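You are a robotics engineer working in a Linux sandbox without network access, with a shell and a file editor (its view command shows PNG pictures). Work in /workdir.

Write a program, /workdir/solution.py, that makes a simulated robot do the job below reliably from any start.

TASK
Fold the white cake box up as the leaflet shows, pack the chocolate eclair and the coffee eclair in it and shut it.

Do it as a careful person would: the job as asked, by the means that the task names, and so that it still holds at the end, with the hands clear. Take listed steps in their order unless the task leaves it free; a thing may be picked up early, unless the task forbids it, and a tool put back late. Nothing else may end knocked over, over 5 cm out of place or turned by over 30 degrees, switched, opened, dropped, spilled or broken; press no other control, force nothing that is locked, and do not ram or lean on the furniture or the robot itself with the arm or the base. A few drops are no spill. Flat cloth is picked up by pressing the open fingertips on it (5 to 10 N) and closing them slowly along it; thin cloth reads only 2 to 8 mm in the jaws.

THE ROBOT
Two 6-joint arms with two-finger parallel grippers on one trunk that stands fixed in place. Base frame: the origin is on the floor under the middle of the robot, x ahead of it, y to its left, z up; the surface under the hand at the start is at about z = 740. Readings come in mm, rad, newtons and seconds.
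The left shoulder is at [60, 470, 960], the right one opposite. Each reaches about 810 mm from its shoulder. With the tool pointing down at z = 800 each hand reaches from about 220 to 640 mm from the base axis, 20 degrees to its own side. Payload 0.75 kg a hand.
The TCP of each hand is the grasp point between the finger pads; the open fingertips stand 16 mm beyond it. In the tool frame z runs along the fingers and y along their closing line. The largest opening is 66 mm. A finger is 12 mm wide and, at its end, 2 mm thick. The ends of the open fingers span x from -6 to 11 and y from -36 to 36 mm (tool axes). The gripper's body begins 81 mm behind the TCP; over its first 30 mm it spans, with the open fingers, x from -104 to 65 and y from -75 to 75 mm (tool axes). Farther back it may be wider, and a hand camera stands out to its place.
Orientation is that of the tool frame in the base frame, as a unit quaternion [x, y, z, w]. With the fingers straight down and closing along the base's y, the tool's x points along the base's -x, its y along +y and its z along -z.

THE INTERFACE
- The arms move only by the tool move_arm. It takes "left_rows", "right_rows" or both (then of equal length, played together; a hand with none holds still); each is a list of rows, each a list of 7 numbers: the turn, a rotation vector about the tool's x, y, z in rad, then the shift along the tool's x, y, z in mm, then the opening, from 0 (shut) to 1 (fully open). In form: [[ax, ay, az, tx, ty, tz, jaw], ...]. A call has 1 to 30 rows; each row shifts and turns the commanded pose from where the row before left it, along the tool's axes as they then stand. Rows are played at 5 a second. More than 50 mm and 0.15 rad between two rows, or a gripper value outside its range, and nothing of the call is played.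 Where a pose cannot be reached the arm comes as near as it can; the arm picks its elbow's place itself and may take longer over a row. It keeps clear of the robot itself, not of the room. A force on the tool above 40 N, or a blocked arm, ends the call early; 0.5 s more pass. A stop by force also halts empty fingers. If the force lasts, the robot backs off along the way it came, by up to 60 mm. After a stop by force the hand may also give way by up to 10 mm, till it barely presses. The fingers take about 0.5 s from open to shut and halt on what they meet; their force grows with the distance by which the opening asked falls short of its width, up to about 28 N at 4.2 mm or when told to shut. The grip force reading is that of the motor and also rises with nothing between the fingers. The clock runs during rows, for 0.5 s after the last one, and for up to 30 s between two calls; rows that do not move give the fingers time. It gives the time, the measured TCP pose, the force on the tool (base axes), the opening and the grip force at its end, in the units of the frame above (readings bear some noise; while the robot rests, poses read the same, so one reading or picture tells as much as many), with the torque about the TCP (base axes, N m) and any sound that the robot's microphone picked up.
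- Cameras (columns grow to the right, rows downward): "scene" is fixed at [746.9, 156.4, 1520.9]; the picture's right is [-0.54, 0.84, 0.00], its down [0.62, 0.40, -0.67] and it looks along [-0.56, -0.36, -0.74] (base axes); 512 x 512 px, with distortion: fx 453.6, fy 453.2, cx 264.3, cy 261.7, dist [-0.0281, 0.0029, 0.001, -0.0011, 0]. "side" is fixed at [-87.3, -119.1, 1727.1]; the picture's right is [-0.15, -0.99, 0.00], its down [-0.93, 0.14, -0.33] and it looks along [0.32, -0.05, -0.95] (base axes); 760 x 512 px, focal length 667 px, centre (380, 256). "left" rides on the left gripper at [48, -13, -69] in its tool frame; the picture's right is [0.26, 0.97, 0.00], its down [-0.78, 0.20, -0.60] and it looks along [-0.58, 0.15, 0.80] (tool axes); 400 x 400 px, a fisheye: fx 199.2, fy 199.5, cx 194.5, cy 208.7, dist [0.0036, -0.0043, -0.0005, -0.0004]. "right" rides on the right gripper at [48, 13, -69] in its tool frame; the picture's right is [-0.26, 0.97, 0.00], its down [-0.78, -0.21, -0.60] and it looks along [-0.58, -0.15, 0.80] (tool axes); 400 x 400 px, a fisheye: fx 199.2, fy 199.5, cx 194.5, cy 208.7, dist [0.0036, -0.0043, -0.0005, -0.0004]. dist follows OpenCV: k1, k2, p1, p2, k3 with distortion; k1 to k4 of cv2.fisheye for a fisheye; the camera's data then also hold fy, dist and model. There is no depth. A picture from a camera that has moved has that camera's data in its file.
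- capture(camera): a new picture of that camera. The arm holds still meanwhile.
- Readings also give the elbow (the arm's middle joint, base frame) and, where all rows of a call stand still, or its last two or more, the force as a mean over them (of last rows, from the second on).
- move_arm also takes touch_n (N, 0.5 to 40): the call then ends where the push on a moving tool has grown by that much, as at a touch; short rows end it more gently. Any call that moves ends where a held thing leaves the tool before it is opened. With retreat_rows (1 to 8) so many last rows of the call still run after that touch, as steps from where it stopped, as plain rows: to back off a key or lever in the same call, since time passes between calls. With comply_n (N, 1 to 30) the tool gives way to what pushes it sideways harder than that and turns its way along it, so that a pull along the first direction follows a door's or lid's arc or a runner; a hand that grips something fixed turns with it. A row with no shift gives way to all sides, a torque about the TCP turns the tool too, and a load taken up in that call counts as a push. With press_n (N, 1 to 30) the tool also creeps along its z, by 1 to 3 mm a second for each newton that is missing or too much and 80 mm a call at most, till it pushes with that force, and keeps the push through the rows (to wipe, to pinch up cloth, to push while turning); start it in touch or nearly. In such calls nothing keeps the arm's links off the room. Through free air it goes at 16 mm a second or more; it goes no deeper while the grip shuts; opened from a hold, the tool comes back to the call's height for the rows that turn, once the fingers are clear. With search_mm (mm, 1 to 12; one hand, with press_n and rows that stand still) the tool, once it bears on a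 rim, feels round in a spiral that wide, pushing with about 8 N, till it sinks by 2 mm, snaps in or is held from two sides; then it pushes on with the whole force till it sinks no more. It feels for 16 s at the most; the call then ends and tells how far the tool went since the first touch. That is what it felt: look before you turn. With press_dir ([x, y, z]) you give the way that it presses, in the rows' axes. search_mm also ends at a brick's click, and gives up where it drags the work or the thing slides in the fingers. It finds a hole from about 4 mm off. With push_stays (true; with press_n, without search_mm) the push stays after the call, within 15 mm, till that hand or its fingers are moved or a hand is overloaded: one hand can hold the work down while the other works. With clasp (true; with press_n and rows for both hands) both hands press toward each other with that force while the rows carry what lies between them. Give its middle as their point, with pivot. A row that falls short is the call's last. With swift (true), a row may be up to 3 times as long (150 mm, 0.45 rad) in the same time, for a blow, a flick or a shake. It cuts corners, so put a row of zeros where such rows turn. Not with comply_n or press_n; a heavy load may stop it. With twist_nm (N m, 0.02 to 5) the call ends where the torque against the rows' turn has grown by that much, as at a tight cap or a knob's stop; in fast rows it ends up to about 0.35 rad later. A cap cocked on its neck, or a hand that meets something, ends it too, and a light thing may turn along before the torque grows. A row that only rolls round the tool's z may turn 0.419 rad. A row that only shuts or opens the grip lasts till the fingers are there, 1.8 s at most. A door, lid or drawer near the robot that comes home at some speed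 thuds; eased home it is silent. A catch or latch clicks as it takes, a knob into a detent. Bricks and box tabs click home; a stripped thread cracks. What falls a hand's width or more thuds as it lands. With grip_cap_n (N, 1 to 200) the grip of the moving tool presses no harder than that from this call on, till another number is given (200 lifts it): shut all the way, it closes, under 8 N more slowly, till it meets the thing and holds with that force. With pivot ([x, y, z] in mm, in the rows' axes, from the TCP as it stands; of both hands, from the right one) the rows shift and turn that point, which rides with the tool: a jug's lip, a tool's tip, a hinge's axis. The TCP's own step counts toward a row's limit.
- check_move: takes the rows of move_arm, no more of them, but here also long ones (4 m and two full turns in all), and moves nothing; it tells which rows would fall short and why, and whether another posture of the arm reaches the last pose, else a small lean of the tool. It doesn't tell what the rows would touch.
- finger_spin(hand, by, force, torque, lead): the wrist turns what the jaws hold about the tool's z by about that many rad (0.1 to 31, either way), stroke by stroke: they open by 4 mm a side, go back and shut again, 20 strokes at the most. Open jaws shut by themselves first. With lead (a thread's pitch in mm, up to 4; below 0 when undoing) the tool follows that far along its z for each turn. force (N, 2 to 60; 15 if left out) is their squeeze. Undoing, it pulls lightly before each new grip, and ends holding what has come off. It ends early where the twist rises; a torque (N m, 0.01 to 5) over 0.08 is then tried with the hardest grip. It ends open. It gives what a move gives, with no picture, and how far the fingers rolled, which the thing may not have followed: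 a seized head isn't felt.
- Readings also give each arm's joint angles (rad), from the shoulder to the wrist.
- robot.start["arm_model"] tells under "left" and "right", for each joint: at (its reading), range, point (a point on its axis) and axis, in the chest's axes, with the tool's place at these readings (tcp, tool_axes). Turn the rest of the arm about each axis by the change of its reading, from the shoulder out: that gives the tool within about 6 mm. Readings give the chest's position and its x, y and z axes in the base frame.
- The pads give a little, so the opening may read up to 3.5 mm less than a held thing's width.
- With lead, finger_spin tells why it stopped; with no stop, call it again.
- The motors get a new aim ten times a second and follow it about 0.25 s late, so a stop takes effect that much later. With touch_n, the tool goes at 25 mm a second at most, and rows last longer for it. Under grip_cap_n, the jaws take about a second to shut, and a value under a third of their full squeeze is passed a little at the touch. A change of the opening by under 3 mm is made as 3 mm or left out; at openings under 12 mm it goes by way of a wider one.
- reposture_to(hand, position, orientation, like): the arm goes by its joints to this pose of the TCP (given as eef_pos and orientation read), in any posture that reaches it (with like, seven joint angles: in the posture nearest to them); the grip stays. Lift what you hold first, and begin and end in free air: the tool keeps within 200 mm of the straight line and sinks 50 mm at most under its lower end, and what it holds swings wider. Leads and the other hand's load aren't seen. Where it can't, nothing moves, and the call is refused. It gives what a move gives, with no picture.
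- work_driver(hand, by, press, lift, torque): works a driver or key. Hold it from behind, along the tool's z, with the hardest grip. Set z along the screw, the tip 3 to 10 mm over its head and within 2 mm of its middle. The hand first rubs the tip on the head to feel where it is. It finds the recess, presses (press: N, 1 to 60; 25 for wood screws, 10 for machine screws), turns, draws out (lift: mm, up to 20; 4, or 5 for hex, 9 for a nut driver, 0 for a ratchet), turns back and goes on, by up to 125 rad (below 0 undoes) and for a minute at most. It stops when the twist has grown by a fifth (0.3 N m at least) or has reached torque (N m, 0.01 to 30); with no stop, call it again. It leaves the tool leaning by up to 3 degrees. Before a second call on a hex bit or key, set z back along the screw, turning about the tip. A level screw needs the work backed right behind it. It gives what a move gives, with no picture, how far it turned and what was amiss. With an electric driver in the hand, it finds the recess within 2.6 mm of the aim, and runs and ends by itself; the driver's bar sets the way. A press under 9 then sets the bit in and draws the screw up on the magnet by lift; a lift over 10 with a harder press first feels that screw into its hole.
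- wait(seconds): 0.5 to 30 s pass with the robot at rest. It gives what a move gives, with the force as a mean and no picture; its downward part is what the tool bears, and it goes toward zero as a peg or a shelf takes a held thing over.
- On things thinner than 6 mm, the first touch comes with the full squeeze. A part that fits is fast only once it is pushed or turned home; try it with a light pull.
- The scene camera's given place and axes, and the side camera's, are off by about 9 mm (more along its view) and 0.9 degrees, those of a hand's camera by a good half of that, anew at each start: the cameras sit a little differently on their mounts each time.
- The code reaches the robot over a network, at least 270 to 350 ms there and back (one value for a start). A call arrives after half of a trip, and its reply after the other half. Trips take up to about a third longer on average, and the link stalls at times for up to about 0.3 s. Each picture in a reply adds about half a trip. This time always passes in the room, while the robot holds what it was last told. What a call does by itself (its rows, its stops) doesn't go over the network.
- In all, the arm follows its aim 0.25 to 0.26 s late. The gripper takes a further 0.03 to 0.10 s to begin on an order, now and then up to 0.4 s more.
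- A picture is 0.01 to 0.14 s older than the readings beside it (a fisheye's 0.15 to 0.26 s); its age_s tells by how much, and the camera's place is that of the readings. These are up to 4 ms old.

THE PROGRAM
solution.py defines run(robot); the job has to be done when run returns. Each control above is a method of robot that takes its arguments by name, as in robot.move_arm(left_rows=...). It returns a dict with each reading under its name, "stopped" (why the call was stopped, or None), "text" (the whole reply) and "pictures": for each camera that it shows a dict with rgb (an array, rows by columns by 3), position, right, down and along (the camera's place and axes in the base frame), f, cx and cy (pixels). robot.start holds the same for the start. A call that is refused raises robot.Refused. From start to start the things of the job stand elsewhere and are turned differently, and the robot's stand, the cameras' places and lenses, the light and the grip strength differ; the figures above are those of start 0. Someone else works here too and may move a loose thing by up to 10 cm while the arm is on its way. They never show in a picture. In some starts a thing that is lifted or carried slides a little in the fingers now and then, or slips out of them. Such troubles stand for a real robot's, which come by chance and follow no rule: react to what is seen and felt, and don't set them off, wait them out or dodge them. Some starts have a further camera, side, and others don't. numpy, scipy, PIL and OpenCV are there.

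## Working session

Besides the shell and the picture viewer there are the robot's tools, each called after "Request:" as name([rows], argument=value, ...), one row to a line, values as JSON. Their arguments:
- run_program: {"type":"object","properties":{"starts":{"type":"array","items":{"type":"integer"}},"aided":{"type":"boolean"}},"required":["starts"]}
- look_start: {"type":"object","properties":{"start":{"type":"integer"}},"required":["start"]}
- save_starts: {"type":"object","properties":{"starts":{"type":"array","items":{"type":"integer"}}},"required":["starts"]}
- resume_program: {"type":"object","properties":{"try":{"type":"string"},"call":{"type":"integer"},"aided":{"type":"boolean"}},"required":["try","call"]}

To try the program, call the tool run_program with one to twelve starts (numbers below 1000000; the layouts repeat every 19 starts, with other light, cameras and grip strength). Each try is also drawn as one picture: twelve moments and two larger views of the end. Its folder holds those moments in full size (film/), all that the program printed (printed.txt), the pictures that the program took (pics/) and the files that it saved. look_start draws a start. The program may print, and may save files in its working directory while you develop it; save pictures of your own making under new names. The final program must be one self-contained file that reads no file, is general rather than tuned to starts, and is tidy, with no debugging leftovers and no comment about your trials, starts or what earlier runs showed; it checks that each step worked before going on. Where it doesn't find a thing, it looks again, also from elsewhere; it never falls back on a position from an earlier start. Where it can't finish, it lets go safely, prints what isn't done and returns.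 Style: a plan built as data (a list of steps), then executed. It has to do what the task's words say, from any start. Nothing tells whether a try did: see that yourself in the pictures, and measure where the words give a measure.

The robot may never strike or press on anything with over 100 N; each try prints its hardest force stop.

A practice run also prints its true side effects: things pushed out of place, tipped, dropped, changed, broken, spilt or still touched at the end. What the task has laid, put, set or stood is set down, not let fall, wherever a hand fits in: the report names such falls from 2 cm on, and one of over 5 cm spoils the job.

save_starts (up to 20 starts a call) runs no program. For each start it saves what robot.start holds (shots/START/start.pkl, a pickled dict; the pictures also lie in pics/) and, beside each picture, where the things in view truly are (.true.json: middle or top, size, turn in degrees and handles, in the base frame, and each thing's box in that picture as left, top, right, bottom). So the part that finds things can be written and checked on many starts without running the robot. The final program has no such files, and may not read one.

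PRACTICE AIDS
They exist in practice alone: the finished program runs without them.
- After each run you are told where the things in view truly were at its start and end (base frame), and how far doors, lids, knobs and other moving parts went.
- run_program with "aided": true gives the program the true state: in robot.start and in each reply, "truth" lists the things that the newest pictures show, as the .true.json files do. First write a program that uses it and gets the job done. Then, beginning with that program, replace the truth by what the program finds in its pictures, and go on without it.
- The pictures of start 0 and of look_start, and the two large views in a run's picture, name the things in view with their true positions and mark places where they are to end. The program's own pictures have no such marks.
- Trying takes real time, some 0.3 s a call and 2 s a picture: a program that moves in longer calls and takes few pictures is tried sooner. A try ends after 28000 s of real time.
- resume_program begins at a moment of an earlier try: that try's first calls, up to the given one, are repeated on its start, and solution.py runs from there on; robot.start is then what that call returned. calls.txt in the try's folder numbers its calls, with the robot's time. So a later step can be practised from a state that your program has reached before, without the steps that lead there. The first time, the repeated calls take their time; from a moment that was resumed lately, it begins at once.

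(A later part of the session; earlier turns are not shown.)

```bash
cd /workdir/dev && cat see.py shim.py mk.py ed.py cl.py
```

```text
# ---------------------------------------------------------------- seeing


def ramp(x, low, high):
    return np.clip((x - low) / (high - low), 0, 1)


def sample(image, pixels):
    return cv2.remap(image, pixels[..., 0].astype("f4"), pixels[..., 1].astype("f4"), cv2.INTER_LINEAR)


def best_step(strength, offsets):
    """Place and height of each row's peak, to a fraction of a sample."""
    k = np.clip(strength.argmax(1), 1, strength.shape[1] - 2)
    a, b, c = (strength[np.arange(len(k)), k + d] for d in (-1, 0, 1))
    shift = np.clip(0.5 * (a - c) / np.minimum(a - 2 * b + c, -1e-6), -1, 1)
    return offsets[k] + shift * (offsets[1] - offsets[0]), b


def solve(residuals, x, steps, rounds):
    """Gauss-Newton with difference quotients; returns the estimate and its information matrix."""
    for _ in range(rounds):
        r = residuals(x)
        J = np.column_stack([(residuals(x + e * step) - r) / step for e, step in zip(np.eye(len(x)), steps)])
        H = J.T @ J
        x = x - np.linalg.solve(H + 1e-9 * np.eye(len(x)), J.T @ r)
    return x, H


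TWIST_STEPS = np.array([1e-4] * 3 + [1e-2] * 3)
WORK_AREA = np.array(list(product(range(270, 560, 8), range(-600, 380, 8), [TABLE])), float)


class View:
    """A picture, its camera's pose and how well that is known (rad, mm), and what each pixel seems to be.

    white is 1 on board and -1 on wood; grain is the direction of the edge at a pixel, as the cosine and sine of
    twice its angle; clear is 0 where something else is known to be."""

    def __init__(self, picture, camera, doubt):
        self.picture, self.T, self.doubt = picture, inv(camera), np.repeat(doubt, 3)
        self.rgb = cv2.GaussianBlur(picture["rgb"].astype("f4"), (0, 0), 0.7)
        red, _, blue = cv2.split(self.rgb)
        tint = np.log((blue + 10) / (red + 10))
        table = self.pixels(WORK_AREA)[None]
        level = max(float(np.percentile(sample(red, table), 96)), 60.0)
        light = red / level
        wood, board = tint_levels(np.sort(sample(tint, table)[sample(light, table) > 0.5]))
        white = 2 * ramp(tint, 0.7 * wood + 0.3 * board, 0.25 * wood + 0.75 * board) - 1
        self.white = (white * np.where(white > 0, ramp(light, 0.35, 0.55), ramp(light, 0.15, 0.3))).astype("f4")
        dx, dy = (cv2.Sobel(np.log(self.rgb + 12), -1, *order, scale=1 / 8) for order in ((1, 0), (0, 1)))
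        xx, yy, xy = (cv2.GaussianBlur((a * b).mean(2), (0, 0), 1.0) for a, b in ((dx, dx), (dy, dy), (dx, dy)))
        self.grain = np.dstack([xx - yy, 2 * xy]) / (xx + yy + 0.03 ** 2)[..., None]
        self.dark, self.clear = (light < 0.55) & (white > -0.5), np.ones_like(red)

    def pixels(self, points):
        return project(self.picture, apply(self.T, points))

    def scale(self, points):
        """Pixels to a millimetre at these points."""
        return self.picture["f"] / np.linalg.norm(apply(self.T, points), axis=-1)

    def shows(self, px):
        height, width = self.clear.shape
        return (px.min(1) > 3) & (px[:, 0] < width - 4) & (px[:, 1] < height - 4) & (
            np.hypot(px[:, 0] - self.picture["cx"], px[:, 1] - self.picture["cy"]) < 1.03 * self.picture["f"])

    def pastry(self, place):
        """Above 0 on what is narrow, and browner or darker than its surroundings, at the scale of this place."""
        brown = np.log(self.rgb + 10) @ np.array([0.65, 0, -1], "f4")
        brown[self.clear == 0] = np.percentile(brown, 30)
        size = int(np.clip(52 * self.scale([*place[:2], TABLE]), 9, 120))
        relief = cv2.morphologyEx(brown, cv2.MORPH_TOPHAT, cv2.getStructuringElement(cv2.MORPH_ELLIPSE, (size, size)))
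        return (ramp(relief, 0.15, 0.45) - 0.4) * self.clear

    def off_trunk(self):
        """The pixels off the robot's trunk, which is the one wide, dark and colourless thing before the table."""
        trunk = cv2.morphologyEx(self.dark.astype("u1"), cv2.MORPH_OPEN, cv2.getStructuringElement(cv2.MORPH_ELLIPSE, (45, 45)))
        return 1 - cv2.dilate(trunk, np.ones((9, 9), "u1"))

    def outside(self, bodies):
        """The pixels that no body covers; each is convex and given by points in the base frame."""
        mask = np.ones_like(self.clear)
        for body in bodies:
            ahead = body[apply(self.T, body)[:, 2] > 5]
            if len(ahead) > 2:
                cv2.fillConvexPoly(mask, cv2.convexHull(np.round(self.pixels(ahead)).astype("i4")), 0)
        return mask


def tint_levels(tints):
    """The tints of wood and of board, from the sorted tints of the table's lit pixels."""
    if len(tints) < 20:
        return -0.58, -0.14
    count = np.arange(1, len(tints))
    low = np.cumsum(tints)[:-1] / count
    high = (tints.sum() - low * count) / count[::-1]
    split = np.argmax(count * count[::-1] * (high - low) ** 2) + 1
    wood, board = np.median(tints[:split]), np.median(tints[split:])
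    if board - wood < 0.25 or board < -0.38:
        wood = np.median(tints)
        board = wood + 0.42
    return wood, board


def search(layers, centre, reach, step, rounds=2):
    """The place on the table (x, y, yaw) at which a pattern scores best, and that score.

    Each layer is a view, an image of it, the pattern's points, and their weights or a function of the yaw for them.
    With several columns of weights, the one that scores worst counts."""
    def scores(yaw):
        total = sum(sample(image, view.pixels(spots[:, None] + points @ turn_z(yaw).T)).reshape(len(spots), -1)
                    @ (weights(yaw) if callable(weights) else weights) for view, image, points, weights in layers)
        return total.reshape(len(spots), -1).min(1)

    centre, reach, step = (np.array(a, float) for a in (centre, reach, step))
    for _ in range(rounds):
        xs, ys, yaws = (c + s * np.arange(-round(r / s), round(r / s) + 1) for c, r, s in zip(centre, reach, step))
        spots = np.array(list(product(xs, ys, [TABLE])))
        table = np.array([scores(yaw) for yaw in yaws])
        i, j = np.unravel_index(table.argmax(), table.shape)
        centre, reach, step = np.array([*spots[j, :2], yaws[i]]), step * 2 / 3, step / 3
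    return centre, table.max()


def normals(picture, T, points, ways):
    """The unit normals in a picture of edges that run through these points in these directions."""
    t = project(picture, apply(T, points + ways)) - project(picture, apply(T, points))
    return t[:, ::-1] * [1, -1] / np.maximum(np.linalg.norm(t, axis=1, keepdims=True), 1e-9)


Edges = namedtuple("Edges", "panel flat point way out px normal cut")


def edges_seen(view, box, skip=()):
    """The box's edges that the view should show. Those marked cut are darker on the side their normal points to."""
    poses = placed_panels(box.place, box.angles)
    back = np.linalg.inv(poses)[:, :3]
    eyes = back @ inv(view.T)[:, 3]
    sight = eyes[RIM.panel] - RIM.point
    sight /= np.linalg.norm(sight, axis=1, keepdims=True)
    fold, facing, bared = folds(box.angles)[RIM.crease], sight[:, 2] * RIM.face > 0, (sight * RIM.out).sum(1) > 0.25
    flat = RIM.point - RIM.out * (RIM.face * BOARD / 2 * np.tan(np.radians(np.minimum(fold, 90)) / 2))[:, None]
    points = carried(poses[RIM.panel], flat)
    cut = (RIM.crease == 0) & (bared | (poses[RIM.panel, 2, 2] * RIM.face > 0.6))
    wanted = np.where(facing, (RIM.crease == 0) | (fold > 30), cut & bared & (points[:, 2] > TABLE + 8))
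    wanted &= (np.abs((sight * RIM.way).sum(1)) < 0.95) & ~np.isin(NAMES, list(skip))[RIM.panel]
    panel, flat, points, cut = (a[wanted] for a in (RIM.panel, flat, points, cut))
    ways, outs = (turned(poses[panel], a[wanted]) for a in (RIM.way * RIM.face[:, None], RIM.out))
    local = points @ back[..., :3].transpose(0, 2, 1) + back[:, None, :, 3]
    t = (local[..., 2] - BOARD / 2) / (local[..., 2] - eyes[:, None, 2])
    numbers = np.arange(len(poses))[:, None]
    hidden = (t > 0) & (t < 1) & (panel_at(local + t[..., None] * (eyes[:, None] - local)) == numbers) & (numbers != panel)
    px = view.pixels(points)
    keep = ~hidden.any(0) & view.shows(px) & (sample(view.clear, px[None])[0] > 0.5)
    normal = normals(view.picture, view.T, points, ways)
    return Edges(*(a[keep] for a in (panel, flat, points, ways, outs, px, normal, cut)))


def contrasts(view, edges, offsets, span):
    """For each edge point, the picture's contrast between offsets along its normal (pixels) so many entries apart."""
    grid = edges.px[:, None] + edges.normal[:, None] * offsets[..., None]
    along = (edges.normal[:, ::-1] * [1, -1] * view.scale(edges.point)[:, None])[:, None]
    profile = np.mean([sample(view.rgb, grid + along * d) for d in (-3, -1, 1, 3)], 0)
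    drop = (profile[:, :-span] - profile[:, span:]) / (profile.max(1, keepdims=True) + 25)
    return np.where(edges.cut[:, None], drop[..., 2], 0.8 * np.abs(drop).max(2)) * sample(view.clear, grid[:, span:])


def support(view, box, skip=(), slack=1.0):
    """How many edge points the view bears out within slack millimetres, and how many it should.

    Points that fall together in the picture share one count."""
    edges = edges_seen(view, box, skip)
    if not len(edges.px):
        return np.zeros(2)
    scale = view.scale(edges.point)
    found = contrasts(view, edges, np.outer(np.maximum(1.0, slack * scale), np.arange(-2, 3)), 2)
    found = (ramp(found, 0.05, 0.16) * [0.85, 1, 0.85]).max(1)
    sharing = np.exp(-0.5 * np.minimum(cdist(edges.px, edges.px) / np.maximum(1.8, 2.8 * scale), 6).astype("f4") ** 2).sum(0)
    return np.array([(found / sharing).sum(), (1 / sharing).sum()])


def grain_layer(view, place, points, ways, step):
    """A layer for the search: edges of a thing that lies near a place, through these points in these directions."""
    def weights(yaw):
        x, y = normals(view.picture, view.T @ on_table([*place[:2], yaw]), points, ways).T
        return np.column_stack([x * x - y * y, 2 * x * y]).ravel()

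    blur = 0.45 * step * view.scale(on_table(place)[:3, 3])
    return view, cv2.GaussianBlur(view.grain * view.clear[..., None], (0, 0), blur), points, weights


def box_layers(view, box, skip, step):
    """Layers for the search: the box's edges on the view's grain, and for coarse steps its board on what is white."""
    edges = edges_seen(view, box, skip)
    if len(edges.px) < 9:
        return []
    edges = Edges(*(a[::1 + len(edges.px) // 130] for a in edges))
    B = inv(on_table(box.place))
    layers = [grain_layer(view, box.place, apply(B, edges.point), edges.way @ B[:3, :3].T, step)]
    if step > 6:
        within = apply(B, edges.point - 10 * edges.out)
        layers.append((view, view.white * view.clear, within, np.full(len(within), 0.3)))
    return layers


def shift_box(views, box, reach, turn, skip=()):
    """Searches for the box around its believed place, so far (mm) and so much turned (degrees)."""
    step = float(np.clip(reach / 7, 5, 12))
    layers = [layer for view in views for layer in box_layers(view, box, skip, step)]
    if layers:
        box.place = search(layers, box.place, (reach, reach, turn), (step, step, step / 3))[0]


def match_edges(view, box, skip, reach):
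    """The edge points that the view shows within so many pixels, each moved to where it is seen."""
    edges = edges_seen(view, box, skip)
    if not len(edges.px):
        return edges
    s = np.arange(-reach - 1.5, reach + 1.6, 0.5)
    offset, contrast = best_step(contrasts(view, edges, s[None], 4) * np.exp(-0.5 * (s[2:-2] / reach) ** 2), s[2:-2])
    edges = edges._replace(px=edges.px + edges.normal * offset[:, None])
    return Edges(*(a[contrast > 0.05] for a in edges))


def fit_box(views, box, reaches, skip=(), play=(10.0, 10.0, 4.0)):
    """Fits the box's place and angles and the views' poses to the edges seen.

    Returns the information on the last view's twist."""
    names = [name for name, doubt in box.doubts.items() if doubt > 0 and name not in skip]
    first = 3 + len(names)
    start = np.r_[box.place, [box.angles[name] for name in names], np.zeros(6 * len(views))]
    spread = np.concatenate([play, [box.doubts[name] for name in names]] + [view.doubt for view in views])
    steps = np.r_[[1e-2] * first, np.tile(TWIST_STEPS, len(views))]
    seats, x = [view.T for view in views], start

    def misses(x):
        poses = placed_panels(x[:3], {**box.angles, **dict(zip(names, x[3:]))})
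        return np.concatenate([((project(view.picture, apply(twist(turn) @ seat, carried(poses[e.panel], e.flat)))
                                 - e.px) * e.normal).sum(1)
                               for view, seat, turn, e in zip(views, seats, x[first:].reshape(-1, 6), matches)])

    for reach in reaches:
        matches = [match_edges(view, box, skip, reach) for view in views]
        trust = np.concatenate([np.where(edges.cut, 1.0, 0.5) for edges in matches]) / max(1.0, reach / 3)
        for _ in range(2):
            weight = trust / (1 + (misses(x) / max(0.8, reach / 3)) ** 2)
            x, H = solve(lambda x: np.r_[misses(x) * weight, (x - start) / spread], x, steps, 1)
        box.place = x[:3]
        box.angles.update(zip(names, x[3:first]))
        for view, seat, turn in zip(views, seats, x[first:].reshape(-1, 6)):
            view.T = twist(turn) @ seat
    return H[-6:, -6:]


def scan_creases(views, box, names, skip):
    """Sets one crease, or two that follow one another, to the angles that the views bear out best."""
    expected, doubts = (np.array([values[name] for name in names]) for values in (box.angles, box.doubts))
    coarse = len(names) > 1 or names == ["lid"]
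    steps = [(1.5 if name == "lid" else 3.0) * (1.4 if len(names) > 1 else 1.0) for name in names]

    def merit(angles):
        box.angles.update(zip(names, angles))
        found, wanted = sum(support(view, box, skip, 2.5 if coarse else 1.3) for view in views)
        return found - 0.25 * wanted - 1.5 * (((angles - expected) / doubts) ** 2).sum()

    ranges = [np.arange(max(0.0, e - 3 * d), e + 3 * d, step) for e, d, step in zip(expected, doubts, steps)]
    near = [angles for angles in np.array(list(product(*ranges))) if np.linalg.norm((angles - expected) / doubts) < 3.1]
    box.angles.update(zip(names, max(near, key=merit)))


UNSURE = 8.0


def track_box(views, box, reach):
    """Brings the belief about the box up to date; returns how many edge points are borne out, and of how many."""
    unsure = [name for name, doubt in box.doubts.items() if doubt >= UNSURE]
    shift_box(views, box, reach, reach / 4, with_children(unsure))
    fit_box(views, box, (4, 2), with_children(unsure))
    while unsure:
        names = unsure[:2] if unsure[:2] in (["front", "top"], ["back", "lid"]) else unsure[:1]
        unsure = unsure[len(names):]
        scan_creases(views, box, names, with_children(unsure))
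        fit_box(views, box, (4,), with_children(unsure))
    fit_box(views, box, (4, 3, 2))
    return sum(support(view, box) for view in views)


LEAFLET_HALF, LEAFLET_TOP, LEAFLET_LIKENESS = 210.0, 265.0, 42.0
LEAFLET_SLOPE = np.array([0.5, 0.0, 0.75 ** 0.5])
TRAY_HALF = np.array([85.0, 70.0])


def on_leaflet(ys, lengths):
    """Points of the leaning leaflet, from the middle of its foot: so far across it and so far up its slope."""
    return np.array([y * Y + length * LEAFLET_SLOPE for y, length in product(ys, lengths)])


def find_leaflet(views, box):
    """The place of the middle of the leaflet's foot, searched for beyond the blank by its outline and its ruling."""
    across, up = np.linspace(-190, 190, 14), np.linspace(25, 265, 11)
    rules = on_leaflet(across, (10, 100, 187, 274))
    uprights = np.concatenate([on_leaflet((-207, 0, 207), up), on_leaflet((-100, 100), up[4:])])
    ways = np.repeat([Y, LEAFLET_SLOPE], [len(rules), len(uprights)], 0)
    inside, outside = on_leaflet((-192, 192), up), on_leaflet((-226, 226), up)
    facing, finds = [view for view in views if inv(view.T)[0, 3] < box.place[0] + 140], [(None, 0.0)]
    for aside in (-160, 0, 160) if facing else ():
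        centre = (box.place[0] + 215, box.place[1] + aside, 0)
        layers = [grain_layer(view, centre, np.concatenate([rules, uprights]), ways, 8) for view in facing]
        layers += [(view, view.white * view.clear, np.concatenate([inside, outside]), np.repeat([0.3, -0.3], len(inside)))
                   for view in facing]
        finds.append(search(layers, centre, (104, 84, 26), (8, 12, 2)))
    return max(finds, key=lambda find: find[1])


def eclair_pattern():
    """Points on an eclair and round it, with a column of weights for each of its two sides and two ends."""
    along, across = np.linspace(-42, 42, 7), (-9, 0, 9)
    on = list(product((-15, -11, 0, 11, 15), along)) + list(product(across, (-51, -47, 47, 51)))
    sides = [[(sign * x, y) for x, y in product((18, 21, 26), along)] for sign in (1, -1)]
    ends = [[(x, sign * y) for x, y in product(across, (55, 59, 65))] for sign in (1, -1)]
    parts = zip([on, *sides, *ends], [np.ones(4), *(-0.15 - 0.4 * np.eye(4))])
    rows = np.array([(x, y, 16, *weight / len(points)) for points, weight in parts for x, y in points])
    return rows[:, :3], rows[:, 3:]


ECLAIR_PATTERN = eclair_pattern()


def find_tray(views, box):
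    """The tray's place, searched for beside the blank: no wood within its rim, two eclairs, and wood all round."""
    rim = along_outline(np.array([[-1, -1, 0], [1, -1, 0], [1, 1, 0], [-1, 1, 0]]) * [*TRAY_HALF, 0], 25.0)[0]
    points = np.concatenate([rim * [0.88, 0.87, 0] + 4 * Z, rim * [1.14, 1.17, 0]])
    weights = np.repeat([0.5, -0.5], len(rim)) / len(rim)
    pair = np.concatenate([ECLAIR_PATTERN[0][::3] + X * x for x in (-38, 38)]), np.tile(ECLAIR_PATTERN[1][::3].mean(1), 2)
    centre = (400, box.place[1] + 400, 0)
    layers = [layer for view in views for layer in ((view, np.minimum(view.white + 1, 1), points, weights),
                                                    (view, view.pastry(centre), *pair))]
    place, score = search(layers, centre, (180, 170, 84), (12, 12, 12), 3)
    return place, score / len(views)


def piping(yaw):
    """The wavy line on an eclair that is turned by yaw, as a filter with one cell to a millimetre."""
    y = np.linspace(-40, 40, 121)
    points = np.column_stack([4.6 * np.cos(np.pi * y / 8), y]) @ turn_z(yaw)[:2, :2].T + 48
    line = cv2.polylines(np.zeros((97, 97), "u1"), [np.round(16 * points).astype("i4")], False, 255, 1, cv2.LINE_AA, 4)
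    ridge = np.subtract(*(cv2.GaussianBlur(line.astype("f4"), (0, 0), blur) for blur in (0.9, 2.4)))
    return ridge / np.abs(ridge).sum()


PIPINGS = {yaw: piping(yaw) for yaw in np.arange(-180, 180, 2.5)}


def find_eclair(view, centre, reach, others=()):
    """The place of the best match for an eclair's piping near a point, but for given places, and how good it is."""
    xs, ys = (c + np.arange(-r - 48, r + 49) for c, r in zip(centre, reach))
    px = view.pixels(np.dstack([*np.meshgrid(xs, ys), np.full((len(ys), len(xs)), TABLE + 27)]))
    taken = [apply(on_table(other), list(product((-15, 15), (-50, 50), [27]))) for other in others]
    grey = sample(np.log(view.rgb.sum(2) + 60), px)
    lines = np.tanh((grey - cv2.GaussianBlur(grey, (0, 0), 2.4)) / 0.04) * sample(view.clear * view.outside(taken), px)
    likeness, (i, j), yaw = max((*cv2.minMaxLoc(np.abs(cv2.matchTemplate(lines, pattern, cv2.TM_CCORR)))[1::2], yaw)
                                for yaw, pattern in PIPINGS.items())
    return np.array([xs[i + 48], ys[j + 48], yaw]), likeness


# ---- development shim
import pickle, base64, sys, traceback, time as _time
LOG, TRUE, COUNT, MARK = [], {}, [0], {}
SHORT = {'left side':'far side','right side':'near side','left front ear':'far front ear','right front ear':'near front ear','left back ear':'far back ear','right back ear':'near back ear','left lid wing':'far wing','right lid wing':'near wing','front wall':'front','wall top':'top','inner wall':'inner','back wall':'back','lid flap':'flap','white cake box':'box'}
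def _truth(r):
    for t in r.get('truth') or []:
        n = t['name'].replace('white cake box ', ''); TRUE[SHORT.get(n, n)] = t
def _where():
    f, out = sys._getframe(2), []
    while f:
        out.append(f'{f.f_code.co_name}:{f.f_lineno}'); f = f.f_back
    return out
def _entry(s, kind, **kw):
    LOG.append(dict(kind=kind, n=COUNT[0], t=MARK.get('t', 0), truth=dict(TRUE), cpu=_time.process_time(), box=deepcopy(s.box.__dict__) if getattr(s, 'box', None) else None, **kw)); return LOG[-1]
_call = Rig.call
def call(s, control, **kw):
    COUNT[0] += 1
    try: r = _call(s, control, **kw)
    except Blocked as e:
        _entry(s, 'refused', why=str(e), stack=_where()); raise
    _truth(r); MARK['t'] = r.get('time_s', MARK.get('t', 0))
    e = _entry(s, 'pic' if control == 'capture' else 'move', control=control, stack=_where(), r={k: v for k, v in r.items() if k not in ('pictures', 'truth')},
               arms={h: deepcopy(a.__dict__) for h, a in s.arms.items()})
    if control == 'capture':
        e.update(cam=kw['camera'], pic={k: v for k, v in r['pictures'][kw['camera']].items() if k != 'rgb'}, fixed=dict(s.fixed), leaflet=s.leaflet, tray=s.tray)
    return r
Rig.call = call
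def true_box():
    b = TRUE['box']; return np.array([b['centre'][0], b['centre'][1], (b['yaw'] + 360) % 360 - 180])
_observe = Bench.observe
def observe(s, *hands):
    prior = deepcopy(s.box.__dict__)
    AGREE.clear(); t0 = _time.process_time()
    try: _observe(s, *hands)
    except Blocked:
        _entry(s, 'observe', prior=prior, ok=False, hands=hands, agree=list(AGREE))
        if 'place' not in FLAGS: raise
        s.box.doubts = {n: min(d, 3.0) for n, d in s.box.doubts.items()}
    else: _entry(s, 'observe', prior=prior, ok=True, hands=hands, agree=list(AGREE))
    if 'angles' in FLAGS and TRUE:
        for n in s.box.angles:
            if n in TRUE: s.box.angles[n] = float(TRUE[n]['now'])
        if 'inner' in TRUE and 'top' in TRUE: s.box.angles['top'] += float(TRUE['inner']['now'])
    if TRUE and 'dB' not in MARK: MARK['dB'] = on_table(s.box.place) @ inv(on_table(true_box()))
    if 'place' in FLAGS and TRUE:
        s.box.place = place_of(MARK['dB'] @ on_table(true_box()))
Bench.observe = observe
AGREE = []
_track = track_box
def track_box(*a):
    r = _track(*a); AGREE.append((int(r[0]), int(r[1]))); return r
_find_eclair = find_eclair
def find_eclair(views, centre, reach, others=()):
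    found = _find_eclair(views, centre, reach, others)
    LOG.append(dict(kind='eclair', n=COUNT[0], t=MARK.get('t', 0), truth=dict(TRUE), box=None, found=found, args=(centre, reach, list(others))))
    if 'eclair' not in FLAGS: return found
    ps = [place_of(MARK['dB'] @ on_table([*t['centre'][:2], (t['yaw'] + 90) % 180 - 90])) for n, t in TRUE.items() if 'eclair' in n]
    ps = [p for p in ps if np.all(np.abs(p[:2] - np.array(centre[:2])) < np.array(reach) + 10) and all(np.linalg.norm(p[:2] - o[:2]) > 20 for o in others)]
    return (min(ps, key=lambda p: np.linalg.norm(p[:2] - found[0][:2])), 0.9) if ps else (found[0], 0.0)
def _save(bench):
    d = {k: v for k, v in bench.__dict__.items() if k not in ('robot', 'arms', 'box')}
    return pickle.dumps(dict(d=d, arms={h: a.__dict__ for h, a in bench.arms.items()}, box=bench.box.__dict__ if bench.box else None, n=COUNT[0], truth=TRUE, mark=MARK))
class Stop(BaseException): pass
_plan = build_plan
def build_plan():
    def spy(i, step):
        def act(bench, attempt, *things):
            if MARK.get('moved') != COUNT[0] and 'nomark' not in FLAGS and LOG and LOG[-1]['kind'] != 'move': bench.wait(0.5)
            _entry(bench, 'attempt', step=i, words=step.words, attempt=attempt, state=_save(bench))
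            MARK['step'] = i
            if i > LAST: raise Stop()
            try: step.act(bench, attempt, *things)
            except Blocked as e:
                _entry(bench, 'blocked', step=i, why=str(e)); raise
            _entry(bench, 'acted', step=i, done=bool(step.done(bench)))
        return step._replace(act=act)
    plan = [spy(i, s) for i, s in enumerate(_plan())]
    MARK_PLAN[:] = plan
    return plan[FIRST:]
MARK_PLAN = []
_init = Bench.__init__
def init(s, robot):
    _truth(robot.start)
    if not STATE:
        _init(s, robot)
        if 'noside' in FLAGS or ('halfside' in FLAGS and int(abs(robot.start['left_eef_pos'][0]) * 10) % 2): s.cameras = [c for c in s.cameras if c != 'side']
        return
    st = pickle.loads(base64.b64decode(STATE))
    s.__dict__.update(st['d']); s.robot = robot; s.arms = {h: Arm(h) for h in HANDS}
    for h in HANDS: s.arms[h].__dict__.update(st['arms'][h])
    s.box = Box(np.zeros(3)); s.box.__dict__.update(st['box']); s.box.angles['top'] += s.box.angles.pop('inner', 0); s.box.doubts.pop('inner', 0); s.cameras = list(s.fixed); COUNT[0] = st['n']; MARK.update(st['mark'])
    TRUE.update({**st['truth'], **TRUE}); BENCH.append(s)
Bench.__init__ = init
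BENCH = []
_perform = perform
def perform(bench, step, following):
    if bench.holder and BENCH:
        BENCH.clear()
        for p in MARK_PLAN:
            if p.holder and p.holder[0] == bench.holder[0] and np.allclose(p.holder[1], bench.holder[1]): bench.holder = p.holder
    return _perform(bench, step, following) or ('goon' in FLAGS and MARK.get('step', 0) > 6 and (recover(bench) or True))
_run = run
def run(robot):
    try: globals().get('experiment', _run)(robot)
    except Stop: print('stopped for practice')
    except Exception: print(traceback.format_exc()[-900:])
    finally: pickle.dump(LOG, open('log.pkl', 'wb'))
# usage: mk.py final | mk.py [from=RUN[.start]:call] [last=N] [flags=a,b] [exp=file]
import sys,pickle,glob,base64
D='/workdir/dev/'
src=''.join(open(D+p+'.py').read() for p in 'head kin cam model rig see calib job ops plan'.split() if glob.glob(D+p+'.py'))
o=dict(a.split('=') for a in sys.argv[1:] if '=' in a)
if 'final' not in sys.argv:
    state,first='',0
    if 'from' in o:
        r,n=o['from'].split(':'); a=r.split('.'); run=sorted(glob.glob(f'/workdir/runs/{int(a[0]):03d}_'+(f'start{a[1]}' if len(a)>1 else '*')))[0]
        e=[l for l in pickle.load(open(run+'/log.pkl','rb')) if l['kind']=='attempt' and l['n']==int(n)][0]
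        state,first=base64.b64encode(e['state']).decode(),int(o.get('first',e['step'])); print(run,e['words'])
    src+=f"\nSTATE={state!r}\nFIRST={first}\nLAST={o.get('last',99)}\nFLAGS={o.get('flags','').split(',')!r}\n"+open(D+'shim.py').read()
    if 'exp' in o: src+=open(D+o['exp']).read()
open('/workdir/solution.py','w').write(src)
compile(src,'solution.py','exec')
def rep(f,a,b,n=1):
    p='/workdir/dev/'+f+'.py'; s=open(p).read()
    assert s.count(a)>=1 and (n==0 or s.count(a)==n),(f,a[:60],s.count(a))
    open(p,'w').write(s.replace(a,b))
def func(f,name,new):
    """replace a top-level def/class (or a method, name with leading spaces)"""
    import re
    p='/workdir/dev/'+f+'.py'; L=open(p).read().split('\n'); ind=len(name)-len(name.lstrip())
    i=[k for k,l in enumerate(L) if re.match(' '*ind+r'(def|class) '+name.strip()+r'\b',l)]; assert len(i)==1,(name,i); i=i[0]
    j=i+1
    while j<len(L) and (not L[j].strip() or len(L[j])-len(L[j].lstrip())>ind): j+=1
    while not L[j-1].strip(): j-=1
    open(p,'w').write('\n'.join(L[:i]+(new.strip('\n').split('\n') if new else [])+L[j+(0 if new else 2-(ind>0)):]))
# clearance between the two hands
exec(open('/workdir/dev/h.py').read())
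def boxpts(x0,x1,y,z0,z1): return np.array([(a,b,c) for a in np.linspace(x0,x1,max(2,int((x1-x0)/7))) for b in np.linspace(-y,y,max(2,int(y/3.5))) for c in np.linspace(z0,z1,max(2,int((z1-z0)/7)))])
PARTS={'rail':boxpts(-28,28,75,-127,-97),'backcam':boxpts(-108,-28,24,-140,-97),'cam':boxpts(28,65,28,-125,-82),'wrist':boxpts(-40,40,40,-230,-127)}
def hand(T,gap):
    d={k:apply(T,v) for k,v in PARTS.items()}; d['finger']=np.concatenate([apply(T,(FINGER+Y*gap/2)*[1,s,1]) for s in (1,-1)]); return d
def clear(A,ga,B,gb):
    a,b=hand(A,ga),hand(B,gb); return min((cKDTree(q).query(p)[0].min(),m,n) for m,p in a.items() for n,q in b.items())
if __name__=='__main__':
    P=build_plan()
    for i in (3,4,5,6):
        ear=P[i].things[0]; print(ear.name,[(a,)+tuple(int(x) if not isinstance(x,str) else x for x in clear(*ear.forked(a),P[i].holder[1],50)) for a in (90,105,115,125,135)])
    H=P[9].holder[1]
    print([tuple(int(x) if not isinstance(x,str) else x for x in clear(*scoop(*k),H,50)) for k in ROLL], clear(PINCH,8,H,50))
    print(clear(PINCH,8,*on_roll(60,80,54)),clear(PINCH,8,*on_roll(60,50,110)))
```

```bash
cd /workdir/dev && cat ro.py st.py h.py && python ro.py 77 120 122 123 128 | cut -c1-220
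```

```text
# ro.py RUN: compact course of every roll attempt
exec(open('/workdir/dev/lg.py').read().split("if __name__")[0])
for d in sorted(glob.glob(f'/workdir/runs/{int(sys.argv[1]):03d}_*'),key=lambda d:int(re.search(r'start(\d+)',d).group(1))):
    if len(sys.argv)>2 and d.split('start')[1] not in sys.argv[2:]: continue
    L=pickle.load(open(d+'/log.pkl','rb')); step=-1; out=''
    st=[e for e in L if e['kind']=='attempt']; dB=pickle.loads(st[-1]['state'])['mark']['dB']
    for e in L:
        if e['kind']=='attempt':
            step=e['step']
            if step==9: out=f"{d.split('start')[1]}@{e['n']} "; n=0
        if step!=9: continue
        if e['kind']=='move':
            fn=[s.split(':')[0] for s in e['stack']]; A=Arm('left');A.__dict__.update(e['arms']['left']); B=dB@on_table(tb(e)); T=inv(B)@A.tip(); t=e['truth']
            if 'roll_front' in fn and A.gap<60 and 'press_roll' not in fn and 'bear' not in fn and n<11 and e['arms']['right']['aim'][2,3]<TABLE+20:
                lo=T[:3,3]+T[:3,1]*A.width/2; n+=1
                if n==1: out+=f"dp{I(e['box']['place']-place_of(B))}"
                out+=f" [{lo[1]:.0f},{lo[2]:.0f} w{A.width:.0f} {t['front']['now']:.0f}/{t['top']['now']:.0f}/{t['inner']['now']:.0f}]"+('S' if e['r'].get('stopped') else '')
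            if 'press_roll' in fn and 'bear' in fn and e['arms']['right']['push'].any(): out+=f" P{t['front']['now']:.0f}/{t['top']['now']+t['inner']['now']:.0f}"
            out+='*'*sum(h.count('click') for h in re.findall('heard:.*',e['r'].get('text','')))
        if e['kind'] in('acted','blocked'): print(out,'=>',f"{tang(e)['front']:.0f}/{tang(e)['top']:.0f}",e.get('why','')[:50])
# st.py RUN [lo hi]: one line per start and step: the outcome of each attempt
exec(open('/workdir/dev/lg.py').read().split("if __name__")[0])
KEY={1:['far side'],2:['near side'],3:['far back ear'],4:['near back ear'],5:['far front ear'],6:['near front ear'],7:['top'],8:['front','top'],9:['front','top'],10:['far wing'],11:['near wing'],12:['flap'],13:['far back ear','near back ear'],14:['back','lid'],15:['back','lid'],18:['back','lid','flap']}
lo,hi=map(int,sys.argv[2:4]) if len(sys.argv)>2 else (0,99)
for d in sorted(glob.glob(f'/workdir/runs/{int(sys.argv[1]):03d}_*'),key=lambda d:int(re.search(r'start(\d+)',d).group(1))):
    L=pickle.load(open(d+'/log.pkl','rb')); out='';last=-1;stops=0
    for e in L:
        if e['kind']=='attempt':
            stops=0
            if e['step']!=last and lo<=e['step']<=hi: out+=f" |{e['step']}@{e['n']}:"
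            last=e['step']
        if e['kind']=='move' and e['r'].get('stopped'): stops+=1
        if e['kind'] in('acted','blocked') and lo<=last<=hi:
            t=tang(e) or (e['box']['angles'] if e['box'] else {})
            out+=' '+('/'.join(f'{t.get(k,0):.0f}' for k in KEY[last]) if last in KEY else 'ok' if e.get('done') else 'no')+('s'*min(stops,3))+(f"({e['why'][:22]})" if 'why' in e else '')
    print(d.split('start')[1],f"{L[-1]['t']:.0f}s",out)
exec(open('/workdir/dev/util.py').read())
def ds(key): return pickle.load(open(f'/workdir/ds/{key}.pkl','rb'))
KEYS=sorted(os.path.basename(f)[:-4] for f in glob.glob('/workdir/ds/*.pkl'))
def views_of(o): return [mkview(p) for p in o['ps']]
def nbox(d):
    b=mkbox(d)
    if 'inner' in b.angles:
        if b.angles['inner']==0 and b.doubts['inner']==0 and 'stale' not in d: b.angles['top']/=.935
        b.angles['top']+=b.angles.pop('inner'); di=b.doubts.pop('inner')
        if di>=8: b.doubts['top']=3
    return b
def draw(v,box,size=480,S=3):
    im=cv2.resize(v.picture['rgb'][:,:,::-1].copy(),None,fx=S,fy=S,interpolation=cv2.INTER_CUBIC)
    m=cv2.resize(v.clear,None,fx=S,fy=S)<.5; im[m,0]=np.minimum(255,im[m,0].astype(int)+70)
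    e=edges_seen(v,box)
    lk=ramp(contrasts(v,e,np.outer(np.maximum(1,v.scale(e.point)),np.arange(-2,3)),2),.05,.16).max(1) if len(e.px) else []
    for q,n,b,l in zip(e.px,e.normal,e.cut,lk):
        p=((q+.5)*S-.5); c=(0,200,0) if l>.4 else (0,0,255)
        cv2.circle(im,tuple(p.round().astype(int)),2,c,-1)
    return crop(v,box,im,S,size)
AB={'far side':'fs','near side':'ns','far front ear':'ffe','near front ear':'nfe','far back ear':'fbe','near back ear':'nbe','far wing':'fw','near wing':'nw','front':'fr','top':'top','back':'bk','lid':'lid','flap':'fl'}
def errs(b,t): return b.place-t.place,{n:b.angles[n]-t.angles[n] for n in b.angles}
def run_one(o,cams=None):
    vs=[mkview(p) for p in o['ps'] if not cams or p['cam'] in cams]; b=nbox(o['prior'])
    watch=[n for n,d in b.doubts.items() if d>=8]
    t0=time.process_time(); ag=track_box(vs,b,20.0); return b,tuple(int(x) for x in ag),time.process_time()-t0,vs,watch
def cases(lst,cams=('left','right','scene'),size=380,cols=4,true=False):
    ims=[]
    for key,i in lst:
        o=ds(key)[i]; t=nbox(o['true']); b,ag,dt,vs,w=run_one(o,cams)
        ims+=[draw(v,t if true else b,size*2) for v in vs]
        print(key,i,ag,f'{dt:.1f}s',' '.join(f"{AB[n]}:{b.angles[n]:.0f}/{t.angles[n]:.0f}" for n in b.angles if abs(b.angles[n]-t.angles[n])>3))
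    sheet(ims,cols,size)
120@472 dp-2,-1,0 [92,41 w44 85/17/45] [95,38 w41 79/18/48] [94,42 w38 82/19/51] [95,43 w38 82/19/52] [90,43 w39 88/20/56] [89,43 w39 91/20/58] [85,43 w38 96/24/58] [86,43 w38 95/26/58] [84,46 w35 94/30/56]S [84,44 w36 9
122@385 dp-4,-3,-0 [91,40 w43 82/0/60] [92,40 w40 78/2/70] [92,44 w38 81/3/72] [92,45 w37 81/3/72] [84,43 w38 92/3/73] [84,43 w38 93/4/75] [83,45 w38 96/9/74] [83,45 w37 96/12/72] [82,46 w37 95/8/79]S [83,47 w36 94/9/80]
123@475 dp-1,-0,-0 [93,42 w44 84/36/24] [95,38 w41 80/40/25] [95,41 w38 81/44/28] [96,41 w38 81/45/28] [91,41 w38 88/46/32] [89,41 w38 92/46/35] [90,43 w37 92/45/46] [90,42 w37 92/47/44] [87,43 w37 92/48/48] [87,43 w35 9
128@430 dp-3,1,-0 [93,43 w43 84/0/53] [97,39 w40 78/2/70] [95,43 w38 82/2/70] [95,42 w38 82/3/71] [90,43 w39 90/3/72] [90,45 w38 92/6/72] [89,48 w37 93/6/76]S [85,45 w38 96/6/76] [84,45 w38 96/9/75] [84,48 w36 95/8/78]S 
128@530 dp-2,1,-1 [94,40 w43 82/10/74] [98,35 w40 74/10/74] [99,38 w40 74/11/78] [98,39 w38 76/11/77] [94,41 w37 82/11/79] [91,41 w38 87/11/80] [88,41 w37 92/15/79] [88,42 w37 92/17/79] [87,41 w36 92/14/86]S [86,41 w36 9
```

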